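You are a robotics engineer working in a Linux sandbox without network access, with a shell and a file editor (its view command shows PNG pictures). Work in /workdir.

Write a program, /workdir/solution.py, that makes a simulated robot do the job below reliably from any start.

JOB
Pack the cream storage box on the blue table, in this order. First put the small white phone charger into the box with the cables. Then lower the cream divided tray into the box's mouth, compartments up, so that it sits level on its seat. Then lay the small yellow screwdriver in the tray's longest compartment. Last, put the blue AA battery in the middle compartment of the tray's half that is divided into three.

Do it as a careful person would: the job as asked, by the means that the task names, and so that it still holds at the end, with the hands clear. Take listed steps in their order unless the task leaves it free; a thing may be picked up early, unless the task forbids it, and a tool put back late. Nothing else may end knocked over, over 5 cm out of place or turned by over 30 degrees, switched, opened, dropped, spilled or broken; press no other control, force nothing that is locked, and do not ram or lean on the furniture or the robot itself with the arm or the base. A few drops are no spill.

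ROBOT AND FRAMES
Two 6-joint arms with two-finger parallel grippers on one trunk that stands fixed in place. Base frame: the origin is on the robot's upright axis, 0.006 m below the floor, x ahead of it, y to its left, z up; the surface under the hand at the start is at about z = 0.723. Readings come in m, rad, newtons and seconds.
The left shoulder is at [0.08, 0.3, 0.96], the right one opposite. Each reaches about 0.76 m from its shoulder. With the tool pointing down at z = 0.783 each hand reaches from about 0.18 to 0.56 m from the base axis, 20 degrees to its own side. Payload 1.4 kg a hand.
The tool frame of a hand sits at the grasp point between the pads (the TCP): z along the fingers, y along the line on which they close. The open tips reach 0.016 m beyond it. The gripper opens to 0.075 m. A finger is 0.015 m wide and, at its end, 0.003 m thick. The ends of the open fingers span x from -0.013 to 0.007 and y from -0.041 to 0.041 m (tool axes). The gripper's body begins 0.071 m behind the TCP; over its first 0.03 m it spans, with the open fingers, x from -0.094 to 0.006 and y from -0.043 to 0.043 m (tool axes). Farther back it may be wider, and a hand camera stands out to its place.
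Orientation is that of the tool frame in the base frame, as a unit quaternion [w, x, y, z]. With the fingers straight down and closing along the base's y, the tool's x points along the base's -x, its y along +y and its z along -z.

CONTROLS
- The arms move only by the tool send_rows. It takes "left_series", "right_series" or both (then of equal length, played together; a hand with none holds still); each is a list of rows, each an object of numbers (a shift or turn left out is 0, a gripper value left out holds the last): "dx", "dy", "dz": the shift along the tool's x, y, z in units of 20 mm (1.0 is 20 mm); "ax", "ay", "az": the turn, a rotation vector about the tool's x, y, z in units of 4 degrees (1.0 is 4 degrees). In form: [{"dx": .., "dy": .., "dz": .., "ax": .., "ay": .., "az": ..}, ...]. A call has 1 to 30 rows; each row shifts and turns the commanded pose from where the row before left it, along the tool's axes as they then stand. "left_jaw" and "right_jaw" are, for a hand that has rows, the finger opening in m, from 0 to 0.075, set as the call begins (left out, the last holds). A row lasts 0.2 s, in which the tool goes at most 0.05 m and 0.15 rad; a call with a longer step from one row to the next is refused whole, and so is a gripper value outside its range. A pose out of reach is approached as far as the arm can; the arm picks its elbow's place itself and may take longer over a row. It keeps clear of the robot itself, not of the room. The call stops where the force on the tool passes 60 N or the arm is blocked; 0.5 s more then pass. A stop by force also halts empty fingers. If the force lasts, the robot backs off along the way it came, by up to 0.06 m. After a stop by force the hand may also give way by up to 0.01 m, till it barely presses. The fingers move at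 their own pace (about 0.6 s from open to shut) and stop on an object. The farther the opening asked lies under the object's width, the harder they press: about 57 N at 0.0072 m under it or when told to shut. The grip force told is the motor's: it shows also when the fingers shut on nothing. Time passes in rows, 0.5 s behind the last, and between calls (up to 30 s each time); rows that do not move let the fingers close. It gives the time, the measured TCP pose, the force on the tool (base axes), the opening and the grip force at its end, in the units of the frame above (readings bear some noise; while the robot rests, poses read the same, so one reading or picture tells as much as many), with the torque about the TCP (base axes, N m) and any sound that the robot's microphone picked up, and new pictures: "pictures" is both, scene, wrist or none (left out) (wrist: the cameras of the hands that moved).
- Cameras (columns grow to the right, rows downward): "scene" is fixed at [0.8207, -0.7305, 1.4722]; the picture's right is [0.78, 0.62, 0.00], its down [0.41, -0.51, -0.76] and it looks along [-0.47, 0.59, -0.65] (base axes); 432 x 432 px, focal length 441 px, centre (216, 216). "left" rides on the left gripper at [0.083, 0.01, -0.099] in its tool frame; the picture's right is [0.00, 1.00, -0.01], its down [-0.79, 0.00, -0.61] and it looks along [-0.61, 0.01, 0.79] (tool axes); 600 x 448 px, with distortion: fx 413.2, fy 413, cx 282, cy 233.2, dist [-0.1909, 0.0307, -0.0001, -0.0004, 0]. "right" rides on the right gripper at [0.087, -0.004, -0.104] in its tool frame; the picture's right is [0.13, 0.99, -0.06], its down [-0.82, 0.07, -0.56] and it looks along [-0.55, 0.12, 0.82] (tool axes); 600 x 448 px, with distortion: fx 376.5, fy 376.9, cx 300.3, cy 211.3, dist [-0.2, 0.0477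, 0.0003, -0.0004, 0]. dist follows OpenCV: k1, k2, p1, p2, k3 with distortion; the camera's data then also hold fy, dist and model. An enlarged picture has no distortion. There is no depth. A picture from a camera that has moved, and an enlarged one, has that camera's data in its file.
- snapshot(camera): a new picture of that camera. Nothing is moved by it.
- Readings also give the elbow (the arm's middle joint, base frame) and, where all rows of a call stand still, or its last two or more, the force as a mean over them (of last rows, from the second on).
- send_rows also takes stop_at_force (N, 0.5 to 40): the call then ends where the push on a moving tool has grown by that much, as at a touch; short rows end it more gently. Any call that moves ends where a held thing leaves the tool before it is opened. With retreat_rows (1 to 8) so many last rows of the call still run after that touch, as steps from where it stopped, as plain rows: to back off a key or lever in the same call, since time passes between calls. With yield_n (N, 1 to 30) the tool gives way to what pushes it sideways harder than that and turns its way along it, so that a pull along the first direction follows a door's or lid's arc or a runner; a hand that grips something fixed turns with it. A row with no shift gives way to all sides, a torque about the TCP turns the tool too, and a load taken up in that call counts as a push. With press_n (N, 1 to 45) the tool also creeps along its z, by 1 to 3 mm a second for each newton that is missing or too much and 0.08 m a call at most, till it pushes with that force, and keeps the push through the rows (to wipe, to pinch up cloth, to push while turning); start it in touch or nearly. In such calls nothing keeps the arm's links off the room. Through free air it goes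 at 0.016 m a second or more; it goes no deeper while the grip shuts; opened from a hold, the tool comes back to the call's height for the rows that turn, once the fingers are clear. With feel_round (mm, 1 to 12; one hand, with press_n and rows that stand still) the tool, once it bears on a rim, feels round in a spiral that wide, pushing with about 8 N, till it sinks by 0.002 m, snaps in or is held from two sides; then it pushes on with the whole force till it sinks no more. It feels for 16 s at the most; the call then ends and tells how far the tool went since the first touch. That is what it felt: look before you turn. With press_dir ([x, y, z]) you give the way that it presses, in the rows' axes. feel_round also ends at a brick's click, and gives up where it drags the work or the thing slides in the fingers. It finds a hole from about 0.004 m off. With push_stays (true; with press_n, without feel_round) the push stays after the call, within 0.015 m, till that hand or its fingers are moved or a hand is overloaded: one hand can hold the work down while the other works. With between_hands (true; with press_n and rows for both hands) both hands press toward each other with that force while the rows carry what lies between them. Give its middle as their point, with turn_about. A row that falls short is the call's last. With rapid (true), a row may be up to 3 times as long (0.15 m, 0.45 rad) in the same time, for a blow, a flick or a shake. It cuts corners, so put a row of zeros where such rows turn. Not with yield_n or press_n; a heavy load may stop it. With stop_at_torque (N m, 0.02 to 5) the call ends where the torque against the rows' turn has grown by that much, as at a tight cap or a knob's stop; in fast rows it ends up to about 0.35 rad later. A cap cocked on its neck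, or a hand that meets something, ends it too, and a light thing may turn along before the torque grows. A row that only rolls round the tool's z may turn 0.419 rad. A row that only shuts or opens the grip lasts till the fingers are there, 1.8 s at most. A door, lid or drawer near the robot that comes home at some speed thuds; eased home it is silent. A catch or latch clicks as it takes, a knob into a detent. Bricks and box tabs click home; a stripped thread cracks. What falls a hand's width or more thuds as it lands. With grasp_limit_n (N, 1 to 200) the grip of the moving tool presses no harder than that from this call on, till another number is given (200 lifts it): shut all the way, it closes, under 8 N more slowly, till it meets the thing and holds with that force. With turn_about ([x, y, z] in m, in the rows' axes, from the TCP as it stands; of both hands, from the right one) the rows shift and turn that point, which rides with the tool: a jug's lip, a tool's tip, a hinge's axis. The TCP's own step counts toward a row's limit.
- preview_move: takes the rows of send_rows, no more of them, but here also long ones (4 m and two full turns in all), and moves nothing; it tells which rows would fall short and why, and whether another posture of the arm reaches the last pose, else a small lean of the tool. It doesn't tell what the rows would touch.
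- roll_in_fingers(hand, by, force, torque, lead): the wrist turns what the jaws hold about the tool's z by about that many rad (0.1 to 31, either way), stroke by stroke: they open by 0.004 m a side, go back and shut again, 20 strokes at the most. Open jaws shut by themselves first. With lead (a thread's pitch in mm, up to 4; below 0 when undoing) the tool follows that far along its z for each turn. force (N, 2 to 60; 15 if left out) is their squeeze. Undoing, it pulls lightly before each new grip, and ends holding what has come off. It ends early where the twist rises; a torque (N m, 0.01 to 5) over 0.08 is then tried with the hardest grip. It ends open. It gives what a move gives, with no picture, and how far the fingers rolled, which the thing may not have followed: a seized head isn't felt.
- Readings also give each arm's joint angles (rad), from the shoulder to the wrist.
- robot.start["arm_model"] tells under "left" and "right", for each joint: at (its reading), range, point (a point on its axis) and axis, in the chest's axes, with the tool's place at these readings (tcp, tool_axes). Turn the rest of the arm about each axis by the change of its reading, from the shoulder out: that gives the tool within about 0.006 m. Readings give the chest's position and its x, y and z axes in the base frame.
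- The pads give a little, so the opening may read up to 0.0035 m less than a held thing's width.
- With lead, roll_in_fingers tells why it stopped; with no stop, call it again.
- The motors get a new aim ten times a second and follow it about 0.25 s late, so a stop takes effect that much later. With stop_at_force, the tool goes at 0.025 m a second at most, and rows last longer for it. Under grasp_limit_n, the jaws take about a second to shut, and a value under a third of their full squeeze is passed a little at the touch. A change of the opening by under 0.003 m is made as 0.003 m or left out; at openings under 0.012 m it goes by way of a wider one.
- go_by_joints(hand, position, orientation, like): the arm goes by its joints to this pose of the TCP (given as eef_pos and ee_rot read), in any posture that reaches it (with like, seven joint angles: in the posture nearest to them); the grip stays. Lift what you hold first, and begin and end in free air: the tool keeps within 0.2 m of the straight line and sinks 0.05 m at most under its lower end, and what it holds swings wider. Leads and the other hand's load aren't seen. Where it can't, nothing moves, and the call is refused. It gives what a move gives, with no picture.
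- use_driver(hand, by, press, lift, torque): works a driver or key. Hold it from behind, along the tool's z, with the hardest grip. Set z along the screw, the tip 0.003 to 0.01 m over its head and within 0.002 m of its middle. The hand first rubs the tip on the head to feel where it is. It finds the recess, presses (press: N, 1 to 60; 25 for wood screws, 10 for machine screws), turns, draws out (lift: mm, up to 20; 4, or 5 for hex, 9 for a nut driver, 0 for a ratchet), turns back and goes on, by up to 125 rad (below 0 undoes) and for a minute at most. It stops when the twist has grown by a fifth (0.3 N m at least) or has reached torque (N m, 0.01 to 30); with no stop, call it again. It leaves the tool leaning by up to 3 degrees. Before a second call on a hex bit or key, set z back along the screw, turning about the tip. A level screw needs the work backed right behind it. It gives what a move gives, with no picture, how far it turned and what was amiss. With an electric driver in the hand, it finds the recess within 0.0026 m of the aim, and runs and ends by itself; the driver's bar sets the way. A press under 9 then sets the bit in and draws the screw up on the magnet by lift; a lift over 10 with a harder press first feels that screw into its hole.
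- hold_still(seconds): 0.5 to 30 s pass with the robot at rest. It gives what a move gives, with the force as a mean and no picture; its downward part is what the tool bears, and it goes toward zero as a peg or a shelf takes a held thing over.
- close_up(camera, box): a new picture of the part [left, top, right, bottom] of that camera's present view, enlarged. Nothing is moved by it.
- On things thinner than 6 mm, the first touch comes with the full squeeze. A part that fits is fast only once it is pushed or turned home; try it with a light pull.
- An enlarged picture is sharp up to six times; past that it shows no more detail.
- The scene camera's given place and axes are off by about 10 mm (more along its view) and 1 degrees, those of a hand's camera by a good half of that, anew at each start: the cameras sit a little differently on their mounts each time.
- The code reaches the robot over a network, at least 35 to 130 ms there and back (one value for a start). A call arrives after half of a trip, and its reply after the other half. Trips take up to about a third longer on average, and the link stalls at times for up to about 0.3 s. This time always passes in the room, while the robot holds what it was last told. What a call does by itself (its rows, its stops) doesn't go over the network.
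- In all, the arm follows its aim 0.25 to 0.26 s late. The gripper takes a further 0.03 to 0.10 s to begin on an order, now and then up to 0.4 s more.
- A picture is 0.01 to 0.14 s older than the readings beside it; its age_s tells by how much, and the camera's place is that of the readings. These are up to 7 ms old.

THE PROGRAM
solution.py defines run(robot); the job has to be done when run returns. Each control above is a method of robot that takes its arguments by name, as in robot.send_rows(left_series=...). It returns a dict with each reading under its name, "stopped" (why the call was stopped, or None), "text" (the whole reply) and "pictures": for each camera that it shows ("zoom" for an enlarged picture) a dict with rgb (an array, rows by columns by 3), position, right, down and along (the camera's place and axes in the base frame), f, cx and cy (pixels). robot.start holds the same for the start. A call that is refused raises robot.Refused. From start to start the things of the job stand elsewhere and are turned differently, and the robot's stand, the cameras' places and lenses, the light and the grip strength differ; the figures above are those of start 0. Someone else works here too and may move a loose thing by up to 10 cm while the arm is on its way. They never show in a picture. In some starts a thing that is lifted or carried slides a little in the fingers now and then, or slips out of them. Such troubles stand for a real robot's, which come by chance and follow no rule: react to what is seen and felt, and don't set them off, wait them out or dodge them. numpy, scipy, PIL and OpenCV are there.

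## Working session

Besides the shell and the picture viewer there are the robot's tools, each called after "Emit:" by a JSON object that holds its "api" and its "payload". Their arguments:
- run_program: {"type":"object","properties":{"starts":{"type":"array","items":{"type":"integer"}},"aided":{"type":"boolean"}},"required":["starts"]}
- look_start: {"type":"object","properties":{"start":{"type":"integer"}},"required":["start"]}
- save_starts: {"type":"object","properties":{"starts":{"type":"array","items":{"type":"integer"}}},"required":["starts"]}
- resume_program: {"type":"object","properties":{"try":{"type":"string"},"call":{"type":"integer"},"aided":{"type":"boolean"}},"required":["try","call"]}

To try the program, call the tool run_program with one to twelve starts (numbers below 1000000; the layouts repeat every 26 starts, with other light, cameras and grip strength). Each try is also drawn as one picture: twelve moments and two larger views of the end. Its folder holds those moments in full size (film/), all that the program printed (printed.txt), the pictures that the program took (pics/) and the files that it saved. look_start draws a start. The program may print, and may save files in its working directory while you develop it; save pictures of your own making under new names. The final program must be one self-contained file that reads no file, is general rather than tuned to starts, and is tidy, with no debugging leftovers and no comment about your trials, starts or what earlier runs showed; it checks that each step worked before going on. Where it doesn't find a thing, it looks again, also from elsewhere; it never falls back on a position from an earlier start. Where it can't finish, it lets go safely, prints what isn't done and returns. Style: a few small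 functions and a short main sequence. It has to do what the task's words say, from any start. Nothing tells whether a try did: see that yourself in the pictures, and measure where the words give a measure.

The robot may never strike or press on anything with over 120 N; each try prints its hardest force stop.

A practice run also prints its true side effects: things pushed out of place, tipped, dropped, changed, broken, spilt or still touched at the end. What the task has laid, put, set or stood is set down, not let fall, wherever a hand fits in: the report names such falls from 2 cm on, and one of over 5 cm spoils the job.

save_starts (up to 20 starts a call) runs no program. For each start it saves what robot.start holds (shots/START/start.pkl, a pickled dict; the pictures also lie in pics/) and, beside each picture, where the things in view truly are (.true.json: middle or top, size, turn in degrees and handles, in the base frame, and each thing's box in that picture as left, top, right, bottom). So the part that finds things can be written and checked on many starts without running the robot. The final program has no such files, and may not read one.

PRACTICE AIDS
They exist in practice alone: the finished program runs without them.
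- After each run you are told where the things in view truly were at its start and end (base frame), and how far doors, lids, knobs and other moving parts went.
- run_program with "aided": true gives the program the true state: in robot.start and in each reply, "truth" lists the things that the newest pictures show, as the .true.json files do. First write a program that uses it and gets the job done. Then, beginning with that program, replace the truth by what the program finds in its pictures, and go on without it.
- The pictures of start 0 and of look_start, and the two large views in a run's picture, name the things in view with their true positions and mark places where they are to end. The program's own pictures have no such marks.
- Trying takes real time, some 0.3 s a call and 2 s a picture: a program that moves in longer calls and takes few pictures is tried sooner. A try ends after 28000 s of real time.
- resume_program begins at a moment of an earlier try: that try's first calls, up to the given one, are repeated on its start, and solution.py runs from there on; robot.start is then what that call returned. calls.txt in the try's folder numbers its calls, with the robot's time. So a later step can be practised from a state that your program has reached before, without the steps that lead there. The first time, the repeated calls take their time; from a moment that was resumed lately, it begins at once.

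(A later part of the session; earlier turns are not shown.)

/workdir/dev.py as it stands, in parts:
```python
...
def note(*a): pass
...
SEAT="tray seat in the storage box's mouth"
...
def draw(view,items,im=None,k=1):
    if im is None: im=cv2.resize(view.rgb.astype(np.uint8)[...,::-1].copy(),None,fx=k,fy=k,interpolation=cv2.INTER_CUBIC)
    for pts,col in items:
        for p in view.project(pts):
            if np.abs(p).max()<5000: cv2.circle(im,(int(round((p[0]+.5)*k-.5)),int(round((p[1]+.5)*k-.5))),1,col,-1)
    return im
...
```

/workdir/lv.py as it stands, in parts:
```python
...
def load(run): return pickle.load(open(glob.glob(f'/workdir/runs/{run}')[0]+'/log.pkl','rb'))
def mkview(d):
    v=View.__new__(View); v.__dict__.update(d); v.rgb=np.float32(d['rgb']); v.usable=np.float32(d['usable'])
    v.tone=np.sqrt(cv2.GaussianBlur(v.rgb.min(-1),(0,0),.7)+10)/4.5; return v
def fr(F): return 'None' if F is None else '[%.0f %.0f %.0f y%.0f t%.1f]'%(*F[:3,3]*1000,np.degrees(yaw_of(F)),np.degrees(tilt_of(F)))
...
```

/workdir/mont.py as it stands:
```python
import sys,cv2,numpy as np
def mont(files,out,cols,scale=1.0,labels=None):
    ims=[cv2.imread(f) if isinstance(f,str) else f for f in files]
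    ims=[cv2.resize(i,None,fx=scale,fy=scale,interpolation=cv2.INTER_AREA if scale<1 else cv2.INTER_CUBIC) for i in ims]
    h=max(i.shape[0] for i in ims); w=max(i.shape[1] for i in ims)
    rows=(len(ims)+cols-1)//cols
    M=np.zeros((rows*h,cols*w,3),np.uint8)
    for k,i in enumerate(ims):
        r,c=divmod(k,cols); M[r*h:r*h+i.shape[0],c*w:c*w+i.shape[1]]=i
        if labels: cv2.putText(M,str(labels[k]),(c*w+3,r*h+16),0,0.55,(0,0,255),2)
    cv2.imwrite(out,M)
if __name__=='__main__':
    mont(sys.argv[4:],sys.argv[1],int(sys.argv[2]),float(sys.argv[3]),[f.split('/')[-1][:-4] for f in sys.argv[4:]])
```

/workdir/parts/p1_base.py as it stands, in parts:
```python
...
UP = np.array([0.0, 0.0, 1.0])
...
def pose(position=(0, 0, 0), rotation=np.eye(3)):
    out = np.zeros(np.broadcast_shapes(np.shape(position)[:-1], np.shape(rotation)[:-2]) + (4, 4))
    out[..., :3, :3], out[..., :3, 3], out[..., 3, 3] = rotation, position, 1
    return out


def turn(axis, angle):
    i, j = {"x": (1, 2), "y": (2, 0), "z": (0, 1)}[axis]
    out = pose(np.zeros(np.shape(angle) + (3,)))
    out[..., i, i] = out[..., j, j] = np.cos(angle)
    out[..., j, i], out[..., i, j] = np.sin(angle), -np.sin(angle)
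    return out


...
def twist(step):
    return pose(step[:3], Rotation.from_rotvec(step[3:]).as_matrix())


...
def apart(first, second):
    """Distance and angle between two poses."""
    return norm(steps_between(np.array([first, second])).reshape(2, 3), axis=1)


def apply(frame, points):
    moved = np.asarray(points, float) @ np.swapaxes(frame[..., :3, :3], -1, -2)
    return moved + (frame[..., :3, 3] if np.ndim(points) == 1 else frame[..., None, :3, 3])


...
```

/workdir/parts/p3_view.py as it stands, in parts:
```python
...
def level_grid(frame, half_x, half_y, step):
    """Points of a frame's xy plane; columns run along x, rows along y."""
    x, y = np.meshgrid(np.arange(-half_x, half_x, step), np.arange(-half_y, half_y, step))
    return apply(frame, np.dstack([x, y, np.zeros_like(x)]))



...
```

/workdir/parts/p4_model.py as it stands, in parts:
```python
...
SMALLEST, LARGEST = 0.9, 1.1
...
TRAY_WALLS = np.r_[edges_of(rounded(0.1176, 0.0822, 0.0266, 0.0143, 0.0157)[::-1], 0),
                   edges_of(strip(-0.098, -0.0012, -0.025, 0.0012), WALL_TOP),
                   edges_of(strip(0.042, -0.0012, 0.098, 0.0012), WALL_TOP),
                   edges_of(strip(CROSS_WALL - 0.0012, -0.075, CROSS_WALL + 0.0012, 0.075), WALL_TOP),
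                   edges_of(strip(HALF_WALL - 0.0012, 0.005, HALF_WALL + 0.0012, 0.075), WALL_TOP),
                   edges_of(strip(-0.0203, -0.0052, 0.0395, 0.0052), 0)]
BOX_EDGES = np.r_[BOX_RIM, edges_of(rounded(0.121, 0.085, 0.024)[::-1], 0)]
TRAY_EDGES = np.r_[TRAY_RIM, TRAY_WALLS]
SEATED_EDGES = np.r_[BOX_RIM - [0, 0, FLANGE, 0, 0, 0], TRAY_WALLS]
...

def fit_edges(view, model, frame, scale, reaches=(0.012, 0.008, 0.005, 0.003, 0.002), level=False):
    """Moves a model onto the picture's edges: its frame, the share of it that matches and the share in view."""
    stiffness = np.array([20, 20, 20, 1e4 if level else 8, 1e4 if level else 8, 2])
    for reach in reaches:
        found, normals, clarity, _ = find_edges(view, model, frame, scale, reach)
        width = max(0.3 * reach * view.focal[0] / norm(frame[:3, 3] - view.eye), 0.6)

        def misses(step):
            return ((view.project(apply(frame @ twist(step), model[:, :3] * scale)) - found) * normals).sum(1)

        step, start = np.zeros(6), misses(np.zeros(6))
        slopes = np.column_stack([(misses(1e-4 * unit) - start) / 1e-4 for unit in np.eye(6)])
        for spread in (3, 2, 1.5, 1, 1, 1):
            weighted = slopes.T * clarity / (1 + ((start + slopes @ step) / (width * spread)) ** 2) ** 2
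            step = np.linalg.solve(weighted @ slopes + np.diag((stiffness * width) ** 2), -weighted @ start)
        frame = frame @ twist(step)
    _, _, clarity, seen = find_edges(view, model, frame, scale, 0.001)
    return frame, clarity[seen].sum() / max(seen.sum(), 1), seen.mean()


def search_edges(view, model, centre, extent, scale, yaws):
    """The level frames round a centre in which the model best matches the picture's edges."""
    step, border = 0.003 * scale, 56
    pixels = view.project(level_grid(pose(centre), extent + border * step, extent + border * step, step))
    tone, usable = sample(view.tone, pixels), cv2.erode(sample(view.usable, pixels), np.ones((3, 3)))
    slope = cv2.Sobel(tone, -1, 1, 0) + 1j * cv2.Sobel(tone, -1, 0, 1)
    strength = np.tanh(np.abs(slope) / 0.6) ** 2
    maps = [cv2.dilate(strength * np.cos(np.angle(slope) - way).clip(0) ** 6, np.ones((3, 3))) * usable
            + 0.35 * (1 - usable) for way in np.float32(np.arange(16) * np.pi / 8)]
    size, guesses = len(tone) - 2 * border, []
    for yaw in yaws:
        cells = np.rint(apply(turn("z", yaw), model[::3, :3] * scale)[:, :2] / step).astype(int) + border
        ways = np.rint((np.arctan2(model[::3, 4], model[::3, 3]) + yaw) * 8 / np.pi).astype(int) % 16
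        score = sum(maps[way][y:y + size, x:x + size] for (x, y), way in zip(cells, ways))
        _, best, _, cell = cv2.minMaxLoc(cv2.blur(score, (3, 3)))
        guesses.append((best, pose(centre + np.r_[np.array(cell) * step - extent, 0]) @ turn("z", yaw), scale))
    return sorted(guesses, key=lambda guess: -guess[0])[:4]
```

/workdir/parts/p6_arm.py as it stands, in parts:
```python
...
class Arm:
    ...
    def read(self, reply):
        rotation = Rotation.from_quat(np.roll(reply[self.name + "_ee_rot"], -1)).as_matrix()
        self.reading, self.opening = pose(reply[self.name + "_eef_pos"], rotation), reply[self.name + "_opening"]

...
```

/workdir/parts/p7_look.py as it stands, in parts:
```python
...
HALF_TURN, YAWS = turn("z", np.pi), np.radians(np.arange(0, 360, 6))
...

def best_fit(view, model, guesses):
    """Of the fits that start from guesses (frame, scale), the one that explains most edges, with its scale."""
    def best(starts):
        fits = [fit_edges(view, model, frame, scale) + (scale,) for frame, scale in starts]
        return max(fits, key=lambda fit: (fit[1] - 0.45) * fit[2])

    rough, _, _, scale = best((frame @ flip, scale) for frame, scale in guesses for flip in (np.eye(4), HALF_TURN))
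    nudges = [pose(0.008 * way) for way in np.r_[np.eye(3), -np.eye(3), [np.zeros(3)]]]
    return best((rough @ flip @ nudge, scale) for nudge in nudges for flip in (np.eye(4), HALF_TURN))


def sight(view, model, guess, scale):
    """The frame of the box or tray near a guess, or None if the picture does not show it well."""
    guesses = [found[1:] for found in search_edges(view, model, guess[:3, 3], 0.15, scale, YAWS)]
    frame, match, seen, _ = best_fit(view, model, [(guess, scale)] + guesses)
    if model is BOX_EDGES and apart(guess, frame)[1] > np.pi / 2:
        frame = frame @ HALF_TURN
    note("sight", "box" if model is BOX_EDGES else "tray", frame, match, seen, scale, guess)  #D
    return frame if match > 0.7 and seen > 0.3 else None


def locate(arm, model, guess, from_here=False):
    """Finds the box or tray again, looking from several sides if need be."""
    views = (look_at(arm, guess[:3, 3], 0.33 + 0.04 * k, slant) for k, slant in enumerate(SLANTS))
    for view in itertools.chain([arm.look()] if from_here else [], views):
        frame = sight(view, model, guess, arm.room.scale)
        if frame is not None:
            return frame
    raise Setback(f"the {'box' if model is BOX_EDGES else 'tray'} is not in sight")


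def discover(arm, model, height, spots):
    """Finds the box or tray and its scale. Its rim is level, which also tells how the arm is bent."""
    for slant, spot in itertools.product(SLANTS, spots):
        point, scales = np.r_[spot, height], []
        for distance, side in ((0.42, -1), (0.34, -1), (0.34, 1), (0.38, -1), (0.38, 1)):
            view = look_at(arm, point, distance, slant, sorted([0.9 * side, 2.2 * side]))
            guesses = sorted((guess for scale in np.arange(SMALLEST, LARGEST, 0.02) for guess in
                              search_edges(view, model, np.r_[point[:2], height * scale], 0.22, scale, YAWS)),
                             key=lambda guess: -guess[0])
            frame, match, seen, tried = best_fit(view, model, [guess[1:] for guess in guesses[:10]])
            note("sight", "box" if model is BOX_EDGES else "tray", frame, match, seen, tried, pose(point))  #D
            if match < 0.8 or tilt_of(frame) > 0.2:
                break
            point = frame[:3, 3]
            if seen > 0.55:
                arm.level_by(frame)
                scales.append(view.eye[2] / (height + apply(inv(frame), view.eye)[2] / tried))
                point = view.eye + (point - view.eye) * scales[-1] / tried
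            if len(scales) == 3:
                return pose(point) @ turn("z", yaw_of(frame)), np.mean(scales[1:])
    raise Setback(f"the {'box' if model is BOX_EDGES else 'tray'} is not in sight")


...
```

View /workdir/runs/008_start2/film.png

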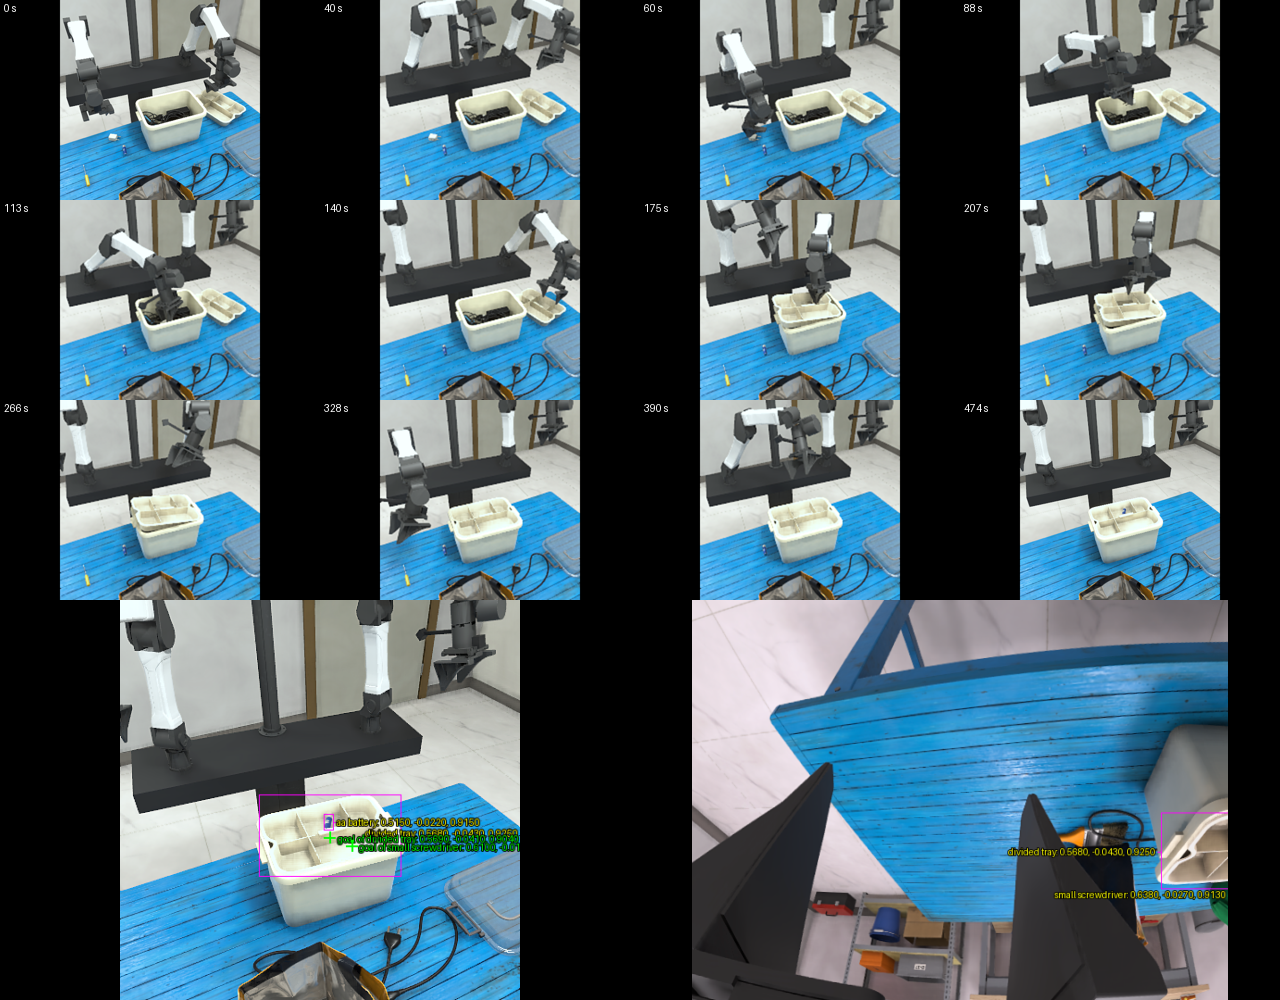

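```bash
cd /workdir && python lv.py 008_start2 | cut -c1-200; cat runs/008_start2/printed.txt
```

```text
2 LOOK r [403 -129 1167 h-92 t37]  box [507 0 934 y87 t6.1] q0.94 seen0.72 s1.000
4 level [-2.57  -5.103  0.   ] [-0.273 -0.093 -0.211] [-5.443  5.729  9.513]
7 LOOK r [453 -53 1121 h-90 t36]  box [530 -6 938 y86 t1.0] q0.81 seen0.82 s1.020
9 level [-2.956 -5.543 -0.   ] [-0.274  0.258 -0.161] [-5.009  5.743  9.521]
13 LOOK r [420 -46 1106 h126 t42]  box [542 -5 935 y-93 t4.9] q0.97 seen0.84 s1.040
15 level [-2.755 -3.17  -0.   ] [-2.173  0.66  -1.396] [-5.692  5.628  9.545]
18 LOOK l [424 296 1066 h-96 t26]  tray [438 302 823 y17 t2.1] q0.99 seen0.93 s1.000
20 level [ 0.937 -1.708  0.   ] [-0.111  0.033 -0.037] [-1.746  0.119  4.089]
23 LOOK l [411 295 1029 h-100 t23]  tray [448 303 810 y17 t0.2] q0.98 seen0.95 s1.040
25 level [ 0.998 -1.82   0.   ] [-0.061  0.089 -0.061] [-1.386  0.041  3.645]
29 LOOK l [382 320 1011 h58 t21]  tray [456 298 812 y17 t1.9] q0.94 seen0.92 s1.060
31 level [ 1.193 -0.766 -0.   ] [-0.949 -0.248 -0.469] [-1.83  -0.077  3.689]
33 survey [539 -7 941 y-93 t0.0] [452 298 820 y17 t0.0] 1.024 1.031
36 LOOK r [429 -295 967 h87 t29]  charger 0.9[464 -269 779 y54 t0.0]  screwdriver 0.7[642 -421 774 y-178 t0.0]  battery 7.3[522 -203 775 y-142 t0.0]
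43 grasp charger [464 -269 784 h54 t0] 1.116
46 LOOK r [467 -269 852 h54 t1]  charger 1.0[460 -255 779 y54 t0.0]  battery 4.8[556 -228 775 y174 t0.0]
51 LOOK r [464 -257 849 h54 t1]  charger 1.0[460 -253 779 y54 t0.0]  battery 4.1[549 -228 775 y-132 t0.0]
62 LOOK r [461 -253 793 h54 t0]  charger 2.4[461 -257 788 y54 t0.0]
64 touch 0.7768 0.768
69 LOOK r [443 -45 1100 h126 t39]  box [529 -15 931 y-94 t0.2] q1.00 seen0.70 s1.024
75 LOOK r [526 -16 972 h-77 t18]  box [537 -33 925 y-93 t2.3] q0.70 seen0.47 s1.024
79 LOOK r [479 -63 1112 h-92 t35]  box [533 -6 937 y-94 t0.5] q1.00 seen0.62 s1.024
98 probe 0.025 0.02 True -0.02668
103 LOOK r [502 -51 1016 h126 t33]  charger 2.6[572 -47 862 y-70 t0.0]
108 LOOK l [402 326 1018 h81 t27]  tray [446 298 822 y17 t0.3] q0.98 seen0.95 s1.024
110 grasp tray [58 33 -16 h-90 t25] 4.864
113 LOOK l [490 347 870 h-72 t25]  tray [448 303 817 y18 t1.2] q0.92 seen0.74 s1.024
125 LOOK l [492 352 802 h-72 t25]  tray [447 305 817 y18 t1.2] q0.93 seen0.51 s1.024
130 LOOK r [415 -138 1153 h95 t35]
132 LOOK r [415 -138 1153 h95 t35]  box [524 -11 923 y-92 t1.8] q1.00 seen0.93 s1.024
137 LOOK r [415 -138 1153 h95 t35]  tray [496 -44 1011 y87 t8.8] q0.59 seen0.65 s1.024
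141 LOOK r [415 -138 1153 h95 t35]  tray [504 -42 991 y85 t5.0] q0.60 seen0.70 s1.024
145 LOOK r [415 -138 1153 h95 t35]  tray [508 -38 984 y84 t6.2] q0.58 seen0.73 s1.024
149 LOOK r [415 -138 1153 h95 t35]  tray [514 -53 980 y85 t8.3] q0.62 seen0.68 s1.024
158 LOOK r [415 -138 1153 h95 t35]  tray [454 -33 921 y92 t9.6] q0.53 seen0.90 s1.024
162 LOOK r [430 -49 1100 h126 t38]  tray [540 -33 954 y85 t9.2] q0.96 seen0.91 s1.024
164 seated [22 16 31 y178 t8.7] 0.006157 0.04768
168 LOOK l [477 26 1138 h87 t38]  tray [530 -16 967 y87 t9.4] q0.94 seen0.89 s1.024
170 grasp tray [58 33 -16 h-90 t25] 7.707
173 LOOK l [498 41 1006 h-3 t27]  tray [529 -11 964 y87 t8.6] q0.94 seen0.78 s1.024
185 LOOK l [498 46 938 h-2 t26]  tray [528 -11 964 y88 t8.6] q0.94 seen0.50 s1.024
191 LOOK r [410 -147 1138 h89 t33]
193 LOOK r [410 -147 1138 h89 t33]  box [536 -22 924 y-92 t2.0] q1.00 seen0.89 s1.024
198 LOOK r [410 -147 1138 h89 t33]  tray [500 -66 1022 y85 t5.9] q0.59 seen0.64 s1.024
202 LOOK r [410 -147 1138 h89 t33]  tray [502 -57 1008 y88 t7.5] q0.63 seen0.64 s1.024
206 LOOK r [410 -147 1138 h89 t33]  tray [510 -64 1000 y88 t6.7] q0.65 seen0.60 s1.024
210 LOOK r [410 -147 1138 h89 t33]  tray [518 -55 980 y84 t9.7] q0.63 seen0.70 s1.024
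219 LOOK r [410 -147 1138 h89 t33]  tray [552 -48 946 y86 t10.0] q0.87 seen0.94 s1.024
221 seated [25 15 23 y178 t9.2] -0.002109 0.03949
225 LOOK l [485 19 1132 h86 t40]  tray [548 -35 967 y86 t9.4] q0.93 seen0.89 s1.024
227 grasp tray [58 33 -16 h-90 t30] 46.04
230 LOOK l [517 24 1005 h-4 t32]  tray [548 -31 963 y87 t8.3] q0.94 seen0.79 s1.024
242 LOOK l [518 27 939 h-3 t31]  tray [547 -30 963 y88 t8.3] q0.81 seen0.53 s1.024
248 LOOK r [422 -156 1140 h91 t33]
250 LOOK r [422 -156 1140 h91 t33]  box [553 -43 923 y-94 t1.9] q1.00 seen0.84 s1.024
255 LOOK r [422 -156 1140 h91 t33]  tray [541 -62 992 y84 t6.8] q0.48 seen0.77 s1.024
259 LOOK r [422 -156 1140 h91 t33]  tray [521 -87 1009 y80 t11.4] q0.55 seen0.69 s1.024
263 LOOK r [422 -156 1140 h91 t33]  tray [546 -96 1003 y85 t12.2] q0.56 seen0.60 s1.024
267 LOOK r [422 -156 1140 h91 t33]  tray [528 -90 999 y82 t8.9] q0.56 seen0.61 s1.024
276 LOOK r [422 -156 1140 h91 t33]  tray [569 -61 927 y87 t1.8] q0.90 seen0.89 s1.024
278 seated [17 17 4 y-180 t0.2] -0.0003814 0.0004307
281 LOOK r [592 -390 973 h105 t32]  screwdriver 1.6[641 -404 783 y-178 t0.0]  battery 1.2[567 -238 784 y170 t0.0]
286 grasp screwdriver [635 -404 793 h2 t38] 10.61
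289 LOOK r [636 -404 860 h2 t39]  screwdriver 2.4[640 -387 783 y4 t0.0]
293 grasp screwdriver [633 -387 793 h4 t38] 10.73
296 LOOK r [632 -391 850 h4 t38]  screwdriver 2.5[639 -384 783 y-176 t0.0]
300 grasp screwdriver [632 -384 793 h4 t38] 10.61
303 LOOK r [629 -387 846 h4 t37]  screwdriver 2.5[637 -384 783 y-176 t0.0]
318 LOOK r [632 -385 787 h4 t38]  screwdriver 2.2[642 -386 776 y-174 t0.0]
320 touch 0.7707 0.7768
325 LOOK r [509 -115 1102 h-92 t36]  tray [579 -52 943 y86 t0.2] q0.90 seen0.69 s1.024
331 LOOK r [616 -16 986 h60 t48]  tray [567 -54 936 y87 t1.4] q0.87 seen0.34 s1.024
335 LOOK r [604 -16 969 h61 t47]  tray [570 -53 935 y87 t1.2] q0.77 seen0.33 s1.024
351 LOOK r [501 -50 1088 h126 t42]  screwdriver 4.0[645 -24 903 y-94 t0.0]
355 LOOK r [434 -297 973 h88 t28]  screwdriver 
359 LOOK r [546 -232 975 h114 t31]  screwdriver 12.2[777 -289 776 y-172 t0.0]
363 LOOK r [327 -172 972 h111 t29]  screwdriver 21.3[624 -170 776 y122 t0.0]
367 LOOK r [382 -484 976 h64 t27]  screwdriver 
371 LOOK r [472 -80 1103 h126 t40]  screwdriver 3.6[650 -25 903 y78 t0.0]
375 LOOK r [521 -206 989 h113 t33]  battery 1.1[560 -241 778 y170 t0.0]
378 grasp battery [558 -243 792 h-10 t17] 1.911
382 LOOK r [556 -244 846 h-10 t16]  battery 1.2[566 -221 778 y170 t0.0]
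386 LOOK r [557 -238 851 h-11 t15]  battery 1.0[565 -218 778 y172 t0.0]
397 LOOK r [562 -220 798 h-8 t17]  battery 3.6[561 -227 784 y-6 t0.0]
399 touch 0.777 0.7707
404 LOOK r [508 -104 1113 h-95 t35]  tray [579 -51 943 y86 t0.1] q0.90 seen0.67 s1.024
409 LOOK r [537 -46 987 h-34 t27]  tray [568 -51 944 y87 t1.9] q0.91 seen0.56 s1.024
428 LOOK r [478 -84 1107 h-92 t33]  battery 1.7[533 -35 913 y146 t0.0]
The box is packed.
cpu 40 looks 66
```

```bash
cd /workdir && python lv.py 008_start7 30:85 m | cut -c1-190; cat runs/008_start7/printed.txt | head
```

```text
  tray [583 389 833 y-69 t2.9] q1.00 seen0.87 s1.020
31 level [ 1.224 -1.702  0.   ] [ 1.44  -0.496  0.95 ] [-2.76  -2.305  5.316]
32 l 15r [274 420 1080 h20 t15] lag [4.3 0.3 0.5] 0.4 o75.0 t49  
33 survey [646 54 955 y87 t0.0] [587 390 824 y-69 t0.0] 1.046 1.047
34 r 12r [431 -293 982 h85 t28] lag [ 1.9  2.4 -2. ] 0.4 o75.0 t52  
35 r 1r [431 -293 982 h85 t28] lag [ 1.9  2.4 -2. ] 0.4 o75.0 t53  
36 LOOK r [431 -293 982 h85 t28]  charger 5.5[485 -136 795 y0 t0.0]  screwdriver 0.7[570 -342 790 y142 t0.0]  battery 1.4[622 -317 791 y92 t0.0]
40 r 6r [548 -227 983 h114 t31] lag [-2.4 -2.1  2.5] 0.8 o75.0 t56  
41 r 1r [548 -227 983 h114 t31] lag [-2.4 -2.   2.4] 0.8 o75.0 t57  
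42 LOOK r [548 -227 983 h114 t31]  charger 1.0[487 -123 795 y130 t0.0]
44 place charger [ 0.031 -0.014  0.008  0.265 -0.016 -0.8  ] 15.22
45 place charger [-0.002 -0.018  0.024  0.113 -0.024 -0.8  ] 20.42
46 place charger [ 0.01  -0.015  0.011  3.392 -0.011  0.8  ] 12.78
47 place charger [-0.004  0.019  0.028  1.164  0.222 -0.8  ] 16.85
48 place charger [-0.023  0.034  0.028  1.789  0.087 -0.487] 14.94
49 place charger [-0.029  0.017  0.026  1.348  0.206 -0.585] 16.96
50 place charger [-0.    -0.021  0.013  3.429  0.072  0.8  ] 14.6
51 place charger [-0.008  0.009  0.026 -1.931 -0.221  0.793] 15.99
52 place charger [-0.022  0.02   0.025 -1.542 -0.19   0.616] 14.48
53 grasp charger [486 -123 803 h130 t13] 13.21
54 r 9r [488 -124 870 h130 t13] lag [ 2.1 -0.9  7.6] 0.8 o75.0 t62  
55 r 1r [488 -124 870 h130 t13] lag [ 2.1 -1.   7.5] 0.8 o75.0 t63  
56 LOOK r [488 -124 870 h130 t13]  charger 0.8[482 -121 795 y130 t0.0]
58 r 1r [484 -123 867 h130 t13] lag [ 2.4 -2.   4.2] 0.4 o75.0 t64  
59 r 4r [483 -120 835 h130 t13] lag [ 3.9 -1.4  8.1] 1.0 o51.9 t66  
60 r 1r [481 -120 827 h130 t13] lag [ 3.3 -0.7  6.6] 0.8 o51.9 t66  
61 r 1r [481 -120 822 h130 t13] lag [3.4 0.4 6.8] 0.7 o51.9 t67  
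62 r 1r [481 -121 816 h130 t13] lag [ 3.2 -0.3  7.1] 0.6 o51.9 t68  
63 r 1r [481 -120 810 h130 t13] lag [3.2 0.6 7.2] 0.6 o51.9 t69  
64 r 1r [481 -120 803 h130 t13] lag [3.1 0.7 6.4] 0.8 o51.9 t70  
65 r 1r [481 -120 803 h130 t13] lag [ 2.7  1.5 12.2] 1.0 o52.1 t71  
66 r 1r [481 -120 803 h130 t13] lag [ 2.9  1.2 12.3] 1.0 o52.1 t72  
67 LOOK r [481 -120 803 h130 t13]  charger 1.2[483 -121 795 y128 t0.0]
69 touch 0.7841 0.7841
70 r 4r [475 -125 802 h130 t13] lag [-2.9 -3.7 11. ] 1.2 o26.9 t73  
71 r 6r [472 -128 853 h130 t12] lag [-2.8 -2.4 -9.1] 1.2 o26.9 t75  
72 r 17r [476 -126 970 h130 t12] lag [0. 0. 0.] 0.0 o0.0 t78 stopped in row 7 (right hand): the held thing left the tool; the commanded pose is now the measured one heard: thud stopped in ro
73 setback it slipped out of the fingers
74 r 4r [476 -126 970 h130 t12] lag [ 0.1 -0.1  0.1] 0.0 o20.0 t79  
75 r 7r [508 -106 1039 h130 t18] lag [-1.2 -0.7  1.3] 0.3 o20.0 t81  
76 r 4r [443 -98 991 h126 t30] lag [ 0.1 -0.3 -4. ] 0.9 o74.9 t83  
77 r 1r [442 -98 991 h126 t30] lag [ 0.  -0.3 -4.2] 0.9 o74.9 t84  
78 LOOK r [442 -98 991 h126 t30]  charger 14.9[370 -39 795 y136 t0.0]
80 r 8r [428 -296 983 h85 t28] lag [ 0.8  1.2 -1.8] 1.0 o74.9 t86  
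81 r 1r [428 -296 983 h85 t28] lag [ 0.7  1.2 -1.9] 1.0 o74.9 t87  
82 LOOK r [428 -296 983 h85 t28]  charger 11.1[283 -255 795 y12 t0.0]
84 r 6r [548 -226 982 h114 t32] lag [-1.3 -2.4  2.8] 0.7 o74.9 t90  
Setback: it slipped out of the fingers
Setback: the charger is not in sight
Setback: the charger is not in sight
Setback: the charger is not in sight
Setback: the charger is not in sight
Not done: put the charger into the box; seat the tray; lay the screwdriver in the tray; put the battery in the tray
cpu 34 looks 58
```

```bash
cd /workdir && python lv.py 008_start2 pics 113 125 132 137 149 259 && python lv.py 008_start2 125:160 m | cut -c1-160
```

```text
125 LOOK l [492 352 802 h-72 t25]  tray [447 305 817 y18 t1.2] q0.93 seen0.51 s1.024
127 l 4r [493 352 801 h-73 t25] lag [1.8 1.3 4.2] 0.6 o1.7 t151  
128 r 23r [415 -138 1153 h95 t35] lag [-1.3 -1.7  0.2] 0.4 o74.9 t157  
129 r 1r [415 -138 1153 h95 t35] lag [-1.3 -1.7  0.2] 0.3 o74.9 t157  
130 LOOK r [415 -138 1153 h95 t35]
131 r 1r [415 -138 1153 h95 t35] lag [-1.3 -1.7  0.2] 0.3 o74.9 t158  
132 LOOK r [415 -138 1153 h95 t35]  box [524 -11 923 y-92 t1.8] q1.00 seen0.93 s1.024
134 l 3r [489 352 815 h-73 t24] lag [ -3.5   0.5 -15.6] 1.5 o1.7 t160  
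135 l 26r [488 54 982 h-3 t21] lag [-4.2  6.1 -9.5] 2.7 o1.7 t165  
136 r 1r [415 -138 1153 h95 t35] lag [-1.3 -1.7  0.2] 0.3 o74.9 t166  
137 LOOK r [415 -138 1153 h95 t35]  tray [496 -44 1011 y87 t8.8] q0.59 seen0.65 s1.024
139 l 2r [492 48 971 h-3 t24] lag [-4.6  6.4 -5.6] 2.1 o1.7 t167  
140 r 1r [415 -138 1153 h95 t35] lag [-1.3 -1.7  0.2] 0.3 o74.9 t168  
141 LOOK r [415 -138 1153 h95 t35]  tray [504 -42 991 y85 t5.0] q0.60 seen0.70 s1.024
143 l 2r [492 48 968 h-3 t24] lag [-5.1  6.9  5.8] 1.2 o1.7 t170  
144 r 1r [415 -138 1153 h95 t35] lag [-1.3 -1.7  0.2] 0.3 o74.9 t170  
145 LOOK r [415 -138 1153 h95 t35]  tray [508 -38 984 y84 t6.2] q0.58 seen0.73 s1.024
147 l 4r [505 36 950 h-3 t27] lag [ 7.4 -4.3 19.5] 3.9 o1.7 t172  
148 r 1r [415 -138 1153 h95 t35] lag [-1.3 -1.7  0.2] 0.3 o74.9 t173  
149 LOOK r [415 -138 1153 h95 t35]  tray [514 -53 980 y85 t8.3] q0.62 seen0.68 s1.024
151 l 4r [503 36 941 h-2 t27] lag [ 19.4 -16.7  36.3] 9.3 o2.3 t175  
152 l 4r [502 37 938 h-2 t27] lag [ 30.5 -30.3  48.3] 14.5 o2.6 t176  
153 l 4r [501 38 937 h-2 t27] lag [ 41.1 -43.6  49.4] 19.0 o3.0 t178  
154 l 4r [498 50 932 h-4 t26] lag [ 38.2 -31.5  43.9] 15.2 o20.1 t179  
155 l 9r [497 50 996 h-4 t26] lag [-1.5  0.   3.8] 0.3 o19.8 t181  
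156 l 17r [273 419 1079 h20 t16] lag [ 3.2 -0.9 -0.7] 0.3 o74.9 t185  
157 r 1r [415 -138 1153 h95 t35] lag [-1.3 -1.7  0.2] 0.3 o74.9 t186  
158 LOOK r [415 -138 1153 h95 t35]  tray [454 -33 921 y92 t9.6] q0.53 seen0.90 s1.024
```

View /workdir/v/a.png

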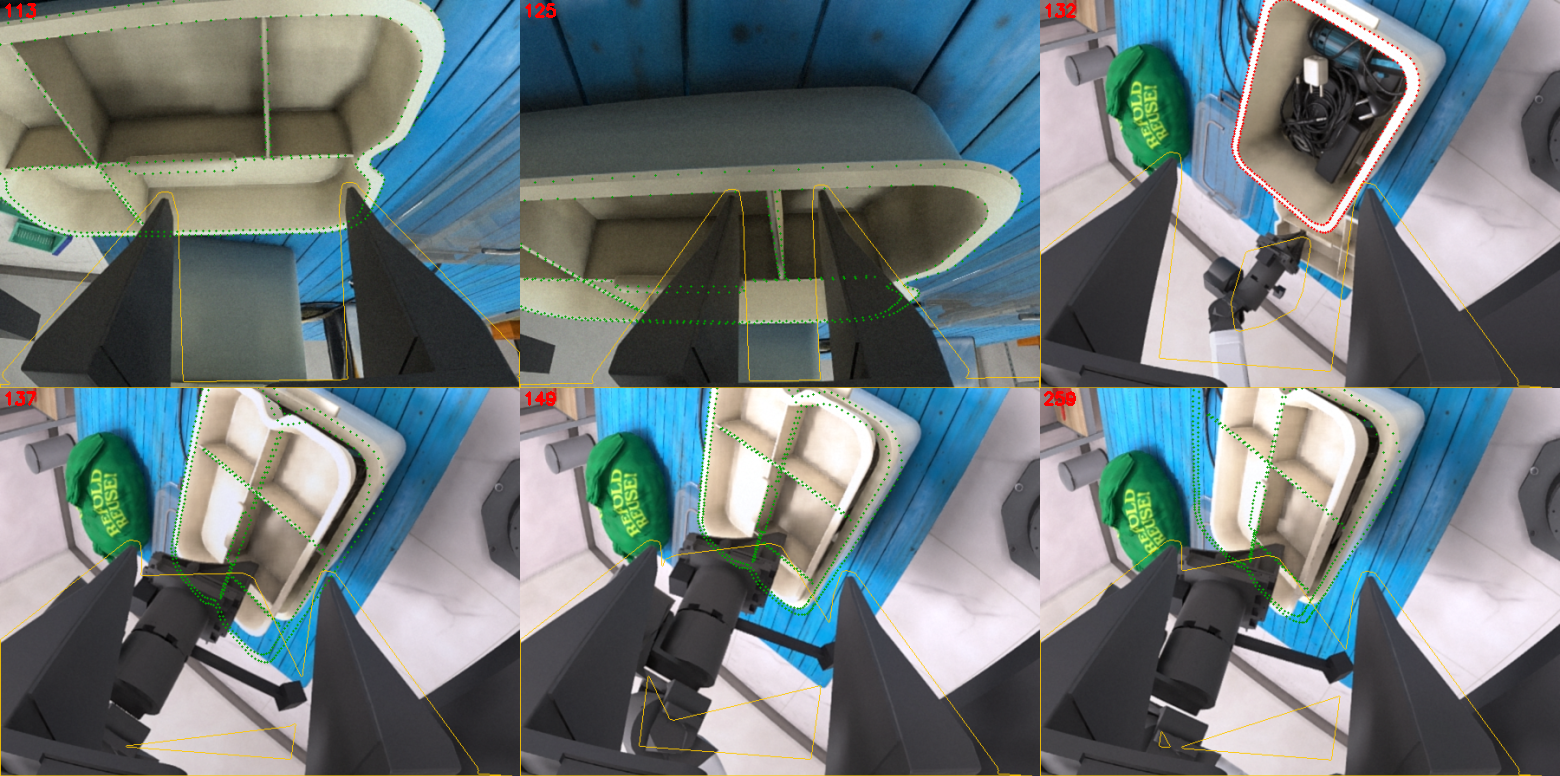

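```bash
cd /workdir && python - <<'EOF'
import re
p='parts/p4_model.py'; s=open(p).read()
s=s.replace('''def search_edges(view, model, centre, extent, scale, yaws):
    """The level frames round a centre in which the model best matches the picture's edges."""''','''def search_edges(view, model, plane, extent, scale, yaws):
    """Guesses (score, frame, scale) for where in a plane, round its origin, the model matches the picture's edges."""''')
s=s.replace("level_grid(pose(centre), extent + border","level_grid(plane, extent + border")
s=s.replace("guesses.append((best, pose(centre + np.r_[np.array(cell) * step - extent, 0]) @ turn(\"z\", yaw), scale))","guesses.append((best, plane @ pose(np.r_[np.array(cell) * step - extent, 0]) @ turn(\"z\", yaw), scale))")
s=s.replace('''def fit_edges(view, model, frame, scale, reaches=(0.012, 0.008, 0.005, 0.003, 0.002), level=False):''','''def fit_edges(view, model, frame, scale, reaches=(0.012, 0.008, 0.005, 0.003, 0.002)):''')
s=s.replace("np.array([20, 20, 20, 1e4 if level else 8, 1e4 if level else 8, 2])","np.array([20, 20, 20, 8, 8, 2])")
open(p,'w').write(s)
p='parts/p7_look.py'; s=open(p).read()
s=s.replace("search_edges(view, model, guess[:3, 3], 0.15","search_edges(view, model, pose(guess[:3, 3]), 0.15")
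s=s.replace("search_edges(view, model, np.r_[point[:2], height * scale], 0.22","search_edges(view, model, pose(np.r_[point[:2], height * scale]), 0.22")
open(p,'w').write(s)
EOF
cat > t11.py <<'EOF'
from lv import *
N=load('008_start2'); v=mkview(N[137][2]); g=N[138][6]; s=N[138][5]
for name,f in [('fit',lambda:fit_edges(v,TRAY_EDGES,g,s)),('fit3',lambda:fit_edges(v,TRAY_EDGES,g,s,(.005,.003,.002))),('wide',lambda:search_edges(v,TRAY_EDGES,g,.15,s,YAWS)),('near',lambda:search_edges(v,TRAY_EDGES,g,.05,s,np.radians(np.arange(-9,10,3)))),('sight',lambda:sight(v,TRAY_EDGES,g,s))]:
    t=time.process_time(); f(); f(); print(name,(time.process_time()-t)/2)
for i in (132,137,141,145,149,198,255,259):
    T={t['name']:t for t in N[i][6]['things']} if isinstance(N[i][6],dict) else {t['name']:t for t in N[i][6]}
    print(i,{k:T['divided tray'].get(k) for k in('centre','yaw','tilt','foot_top_z')} if 'divided tray' in T else None,T.get(SEAT,{}).get('top'))
EOF
python t11.py
```

```text
fit 0.011600274999999993
fit3 0.005391794999999977
wide 0.054453525
near 0.009440044999999953
sight 0.33128239499999995
132 {'centre': [0.446, 0.302, 0.798], 'yaw': 19.0, 'tilt': 0, 'foot_top_z': [0.777, 0.819]} [0.52, 0.004, 0.904]
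137 {'centre': [0.52, -0.006, 0.973], 'yaw': 89.0, 'tilt': 7, 'foot_top_z': [0.939, 1.006]} [0.52, 0.004, 0.904]
141 {'centre': [0.524, -0.012, 0.965], 'yaw': 90.0, 'tilt': 4, 'foot_top_z': [0.935, 0.995]} [0.52, 0.004, 0.904]
145 {'centre': [0.524, -0.011, 0.964], 'yaw': 90.0, 'tilt': 4, 'foot_top_z': [0.934, 0.994]} [0.52, 0.004, 0.904]
149 {'centre': [0.537, -0.024, 0.953], 'yaw': 89.0, 'tilt': 6, 'foot_top_z': [0.919, 0.986]} [0.535, -0.008, 0.904]
198 {'centre': [0.526, -0.016, 0.971], 'yaw': 90.0, 'tilt': 7, 'foot_top_z': [0.938, 1.004]} [0.534, -0.007, 0.904]
255 {'centre': [0.534, -0.031, 0.959], 'yaw': 88.0, 'tilt': 15, 'foot_top_z': [0.913, 1.004]} [0.551, -0.027, 0.904]
259 {'centre': [0.552, -0.032, 0.952], 'yaw': 89.0, 'tilt': 13, 'foot_top_z': [0.909, 0.995]} [0.551, -0.027, 0.904]
```

```bash
cd /workdir && python - <<'EOF'
p='parts/p7_look.py'; s=open(p).read()
a=s.index('def sight(view'); b=s.index('def locate(')
s=s[:a]+'''def sight(view, model, guess, scale):
    """The frame of the box or tray near a guess, or None if the picture does not show it well."""
    rises, tilts = (-0.02, 0, 0.02), [(0, 0), (0.18, 0), (-0.18, 0), (0, 0.18), (0, -0.18)]
    near = [(guess @ twist([0, 0, rise, *tilt, 0]), scale) for rise in rises for tilt in tilts]
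    far = [(pose(guess[:3, 3] + rise * UP), scale) for rise in rises]
    frame, match, seen, _ = best_fit(view, model, [(guess, scale)] + guesses_in(view, model, far, 0.15, YAWS)
                                     + guesses_in(view, model, near, 0.05, np.radians([-8, -4, 0, 4, 8])))
    if model is BOX_EDGES and apart(guess, frame)[1] > np.pi / 2:
        frame = frame @ HALF_TURN
    note("sight", "box" if model is BOX_EDGES else "tray", frame, match, seen, scale, guess, len(model))  #D
    return frame if match > 0.7 and seen > 0.3 else None


'''+s[b:]
s=s.replace('''def best_fit(view''','''def guesses_in(view, model, planes, extent, yaws):
    """The most promising guesses (frame, scale) in some planes, each given with a scale."""
    found = [guess for plane, scale in planes for guess in search_edges(view, model, plane, extent, scale, yaws)]
    return [guess[1:] for guess in sorted(found, key=lambda guess: -guess[0])[:10]]


def best_fit(view''')
a=s.index('            guesses = sorted((guess for scale in np.arange(SMALLEST'); b=s.index('            note("sight", "box" if model is BOX_EDGES else "tray", frame, match, seen, tried')
s=s[:a]+'''            planes = [(pose(np.r_[point[:2], height * scale]), scale) for scale in np.arange(SMALLEST, LARGEST, 0.02)]
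            frame, match, seen, tried = best_fit(view, model, guesses_in(view, model, planes, 0.22, YAWS))
'''+s[b:]
open(p,'w').write(s)
EOF
cat > t11.py <<'EOF'
"""replays all logged sightings with the current sight(), with perturbed guesses"""
from lv import *
import dev
from multiprocessing import Pool
def cases(runs):
    for run in runs:
        N=load(run); seated=False; surveyed=False
        for i,n in enumerate(N):
            if n[0]=='look': last=i
            if n[0]=='survey': surveyed=True
            if n[0]=='seated' and n[3]<.006: seated=True
            if n[0]=='sight' and surveyed:
                M={len(m):k for k,m in dict(B=BOX_EDGES,T=TRAY_EDGES,W=TRAY_WALLS,S=SEATED_EDGES).items()}[n[7]] if len(n)>7 else 'B' if n[1]=='box' else 'S' if seated else 'T'
                yield run,last,N[last][2],M,n[6],n[5],n[3]
MODELS=dict(B=BOX_EDGES,T=TRAY_EDGES,W=TRAY_WALLS,S=SEATED_EDGES)
def work(c):
    run,i,d,M,g,s,q0=c; v=mkview(d); out=[]; rng=np.random.default_rng(i)
    dev.note=lambda k,*a: out.append(a[1:4])
    sight(v,MODELS[M],g,s)
    for k in range(2): sight(v,MODELS[M],out[0][0]@twist(rng.uniform(-1,1,6)*[.025,.025,.02,.12,.12,.08]),s)
    best=max(out,key=lambda f:(f[1]-.45)*f[2])
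    dev_=[np.abs(apply(f[0],MODELS[M][:,:3]*s)-apply(best[0],MODELS[M][:,:3]*s)).max()*1000 for f in out]
    return run,i,M,q0,out,dev_,draw(v,[(apply(out[0][0],MODELS[M][:,:3]*s),(0,0,255))])
if __name__=='__main__':
    runs=[r.split('/')[-1] for a in sys.argv[1:] for r in sorted(glob.glob('runs/'+a))]
    R=Pool(2).map(work,list(cases(runs))); ims=[];labels=[]
    for run,i,M,q0,out,d,im in R:
        if max(d)>5 or out[0][1]<.8:
            print(run,i,M,'was %.2f'%q0,' '.join('q%.2f/%.2f d%.0f'%(f[1],f[2],x) for f,x in zip(out,d)),fr(out[0][0])); ims.append(im); labels.append(f'{run} {i}')
    print(len(R),'cases')
    if ims: mont(ims[:20],'v/a.png',5,.52,labels)
EOF
time python t11.py '008*' '007*'
```

```text
Traceback (most recent call last):
  File "/workdir/t11.py", line 26, in <module>
    R=Pool(2).map(work,list(cases(runs))); ims=[];labels=[]
                       ~~~~^^^^^^^^^^^^^
  File "/workdir/t11.py", line 11, in cases
    if n[0]=='seated' and n[3]<.006: seated=True
                          ~^^^
IndexError: tuple index out of range

real	0m0.671s
user	0m0.631s
sys	0m0.216s
```

```bash
cd /workdir && sed -i "s/if n\[0\]=='seated' and n\[3\]<.006/if n[0]=='seated' and (len(n)<4 or n[3]<.006)/" t11.py && export OMP_NUM_THREADS=1 OPENBLAS_NUM_THREADS=1 && time python t11.py '008*' '007*'
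```

```text
008_start1 74 B was 0.77 q0.77/0.48 d0 q0.77/0.48 d0 q0.78/0.47 d0 [448 -42 862 y-110 t1.5]
008_start2 137 T was 0.59 q0.78/0.76 d0 q0.78/0.76 d0 q0.78/0.76 d0 [525 -24 977 y87 t8.4]
008_start2 141 T was 0.60 q0.79/0.75 d0 q0.79/0.75 d0 q0.79/0.75 d0 [528 -29 970 y87 t5.8]
008_start2 149 T was 0.62 q0.80/0.72 d0 q0.80/0.72 d0 q0.80/0.72 d0 [539 -40 957 y87 t6.5]
008_start2 185 T was 0.94 q0.94/0.50 d0 q0.93/0.50 d0 q0.80/0.26 d236 [528 -11 964 y88 t8.6]
008_start2 198 T was 0.59 q0.79/0.74 d0 q0.79/0.74 d0 q0.79/0.74 d0 [532 -31 973 y87 t8.4]
008_start2 242 T was 0.81 q0.81/0.53 d3 q0.96/0.20 d294 q0.92/0.53 d0 [547 -30 963 y88 t8.3]
008_start2 255 T was 0.48 q0.72/0.74 d0 q0.72/0.74 d0 q0.73/0.74 d0 [540 -48 962 y86 t16.9]
008_start2 259 T was 0.55 q0.79/0.73 d0 q0.79/0.73 d0 q0.79/0.73 d0 [559 -48 952 y87 t14.1]
008_start2 263 T was 0.56 q0.78/0.69 d0 q0.78/0.69 d0 q0.78/0.69 d0 [566 -56 945 y86 t12.7]
008_start2 267 T was 0.56 q0.79/0.68 d0 q0.79/0.68 d0 q0.79/0.68 d0 [565 -56 943 y86 t10.9]
008_start2 276 T was 0.90 q0.76/0.84 d0 q0.76/0.84 d0 q0.76/0.84 d0 [570 -60 926 y87 t1.7]
008_start2 335 S was 0.77 q0.77/0.33 d0 q0.77/0.33 d0 q0.77/0.33 d0 [570 -53 935 y87 t1.2]
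008_start4 171 T was 0.80 q0.80/0.59 d0 q0.80/0.59 d0 q0.80/0.59 d0 [430 -12 925 y-88 t2.4]
007_start1 211 S was 0.75 q0.77/0.39 d0 q0.77/0.39 d0 q0.77/0.39 d0 [448 -42 857 y69 t3.3]
007_start1 215 S was 0.73 q0.73/0.39 d0 q0.73/0.39 d0 q0.73/0.39 d0 [445 -41 858 y70 t3.2]
007_start1 274 S was 0.77 q0.79/0.54 d0 q0.79/0.54 d0 q0.79/0.54 d0 [448 -50 867 y70 t3.2]
007_start4 199 B was 0.60 q0.74/0.62 d0 q0.74/0.60 d27 q0.74/0.60 d33 [399 -17 862 y88 t9.6]
007_start4 203 B was 0.48 q0.58/0.61 d209 q0.59/0.61 d209 q0.66/0.53 d0 [410 -3 836 y89 t4.3]
007_start4 207 B was 0.51 q0.59/0.62 d59 q0.62/0.65 d0 q0.64/0.43 d234 [401 -12 864 y87 t7.1]
007_start4 211 B was 0.55 q0.59/0.64 d3 q0.60/0.63 d0 q0.59/0.64 d3 [413 -1 839 y88 t2.1]
007_start4 219 B was 0.60 q0.73/0.60 d0 q0.73/0.60 d0 q0.73/0.60 d0 [396 -41 872 y89 t5.0]
007_start4 223 B was 0.49 q0.60/0.62 d47 q0.63/0.52 d0 q0.60/0.61 d52 [407 0 849 y87 t6.6]
007_start4 227 B was 0.50 q0.60/0.61 d217 q0.67/0.46 d0 q0.61/0.63 d226 [400 -18 866 y88 t4.9]
007_start4 231 B was 0.57 q0.63/0.72 d28 q0.71/0.71 d0 q0.66/0.73 d26 [417 4 809 y93 t19.8]
007_start4 239 B was 0.63 q0.76/0.61 d0 q0.76/0.61 d1 q0.76/0.61 d0 [401 -28 844 y91 t7.2]
007_start4 243 B was 0.52 q0.62/0.62 d45 q0.68/0.44 d215 q0.66/0.59 d0 [406 0 850 y87 t6.7]
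007_start4 247 B was 0.52 q0.61/0.64 d0 q0.61/0.64 d12 q0.61/0.64 d0 [409 -4 838 y90 t5.2]
007_start4 251 B was 0.51 q0.67/0.68 d5 q0.70/0.69 d0 q0.69/0.69 d1 [402 -6 830 y94 t20.8]
007_start4 259 B was 0.63 q0.73/0.61 d0 q0.73/0.61 d0 q0.73/0.61 d0 [401 -29 844 y91 t7.0]
007_start4 263 B was 0.53 q0.62/0.62 d0 q0.63/0.62 d0 q0.63/0.62 d0 [408 -2 838 y90 t4.4]
007_start4 267 B was 0.53 q0.63/0.62 d0 q0.63/0.63 d0 q0.63/0.64 d12 [409 -4 838 y90 t4.6]
007_start4 271 B was 0.60 q0.61/0.63 d0 q0.61/0.63 d0 q0.61/0.63 d0 [415 -2 838 y88 t2.0]
007_start4 279 B was 0.65 q0.75/0.61 d0 q0.75/0.61 d1 q0.75/0.61 d0 [401 -29 844 y91 t7.2]
007_start4 283 B was 0.53 q0.63/0.63 d0 q0.63/0.62 d11 q0.63/0.63 d0 [403 -2 859 y85 t9.6]
007_start4 287 B was 0.55 q0.64/0.65 d0 q0.64/0.65 d0 q0.64/0.65 d0 [414 3 830 y90 t2.6]
007_start4 291 B was 0.59 q0.65/0.69 d20 q0.63/0.70 d20 q0.68/0.71 d0 [397 -6 832 y94 t22.3]
133 cases
real	3m8.920s
user	6m4.223s
sys	0m0.917s
```

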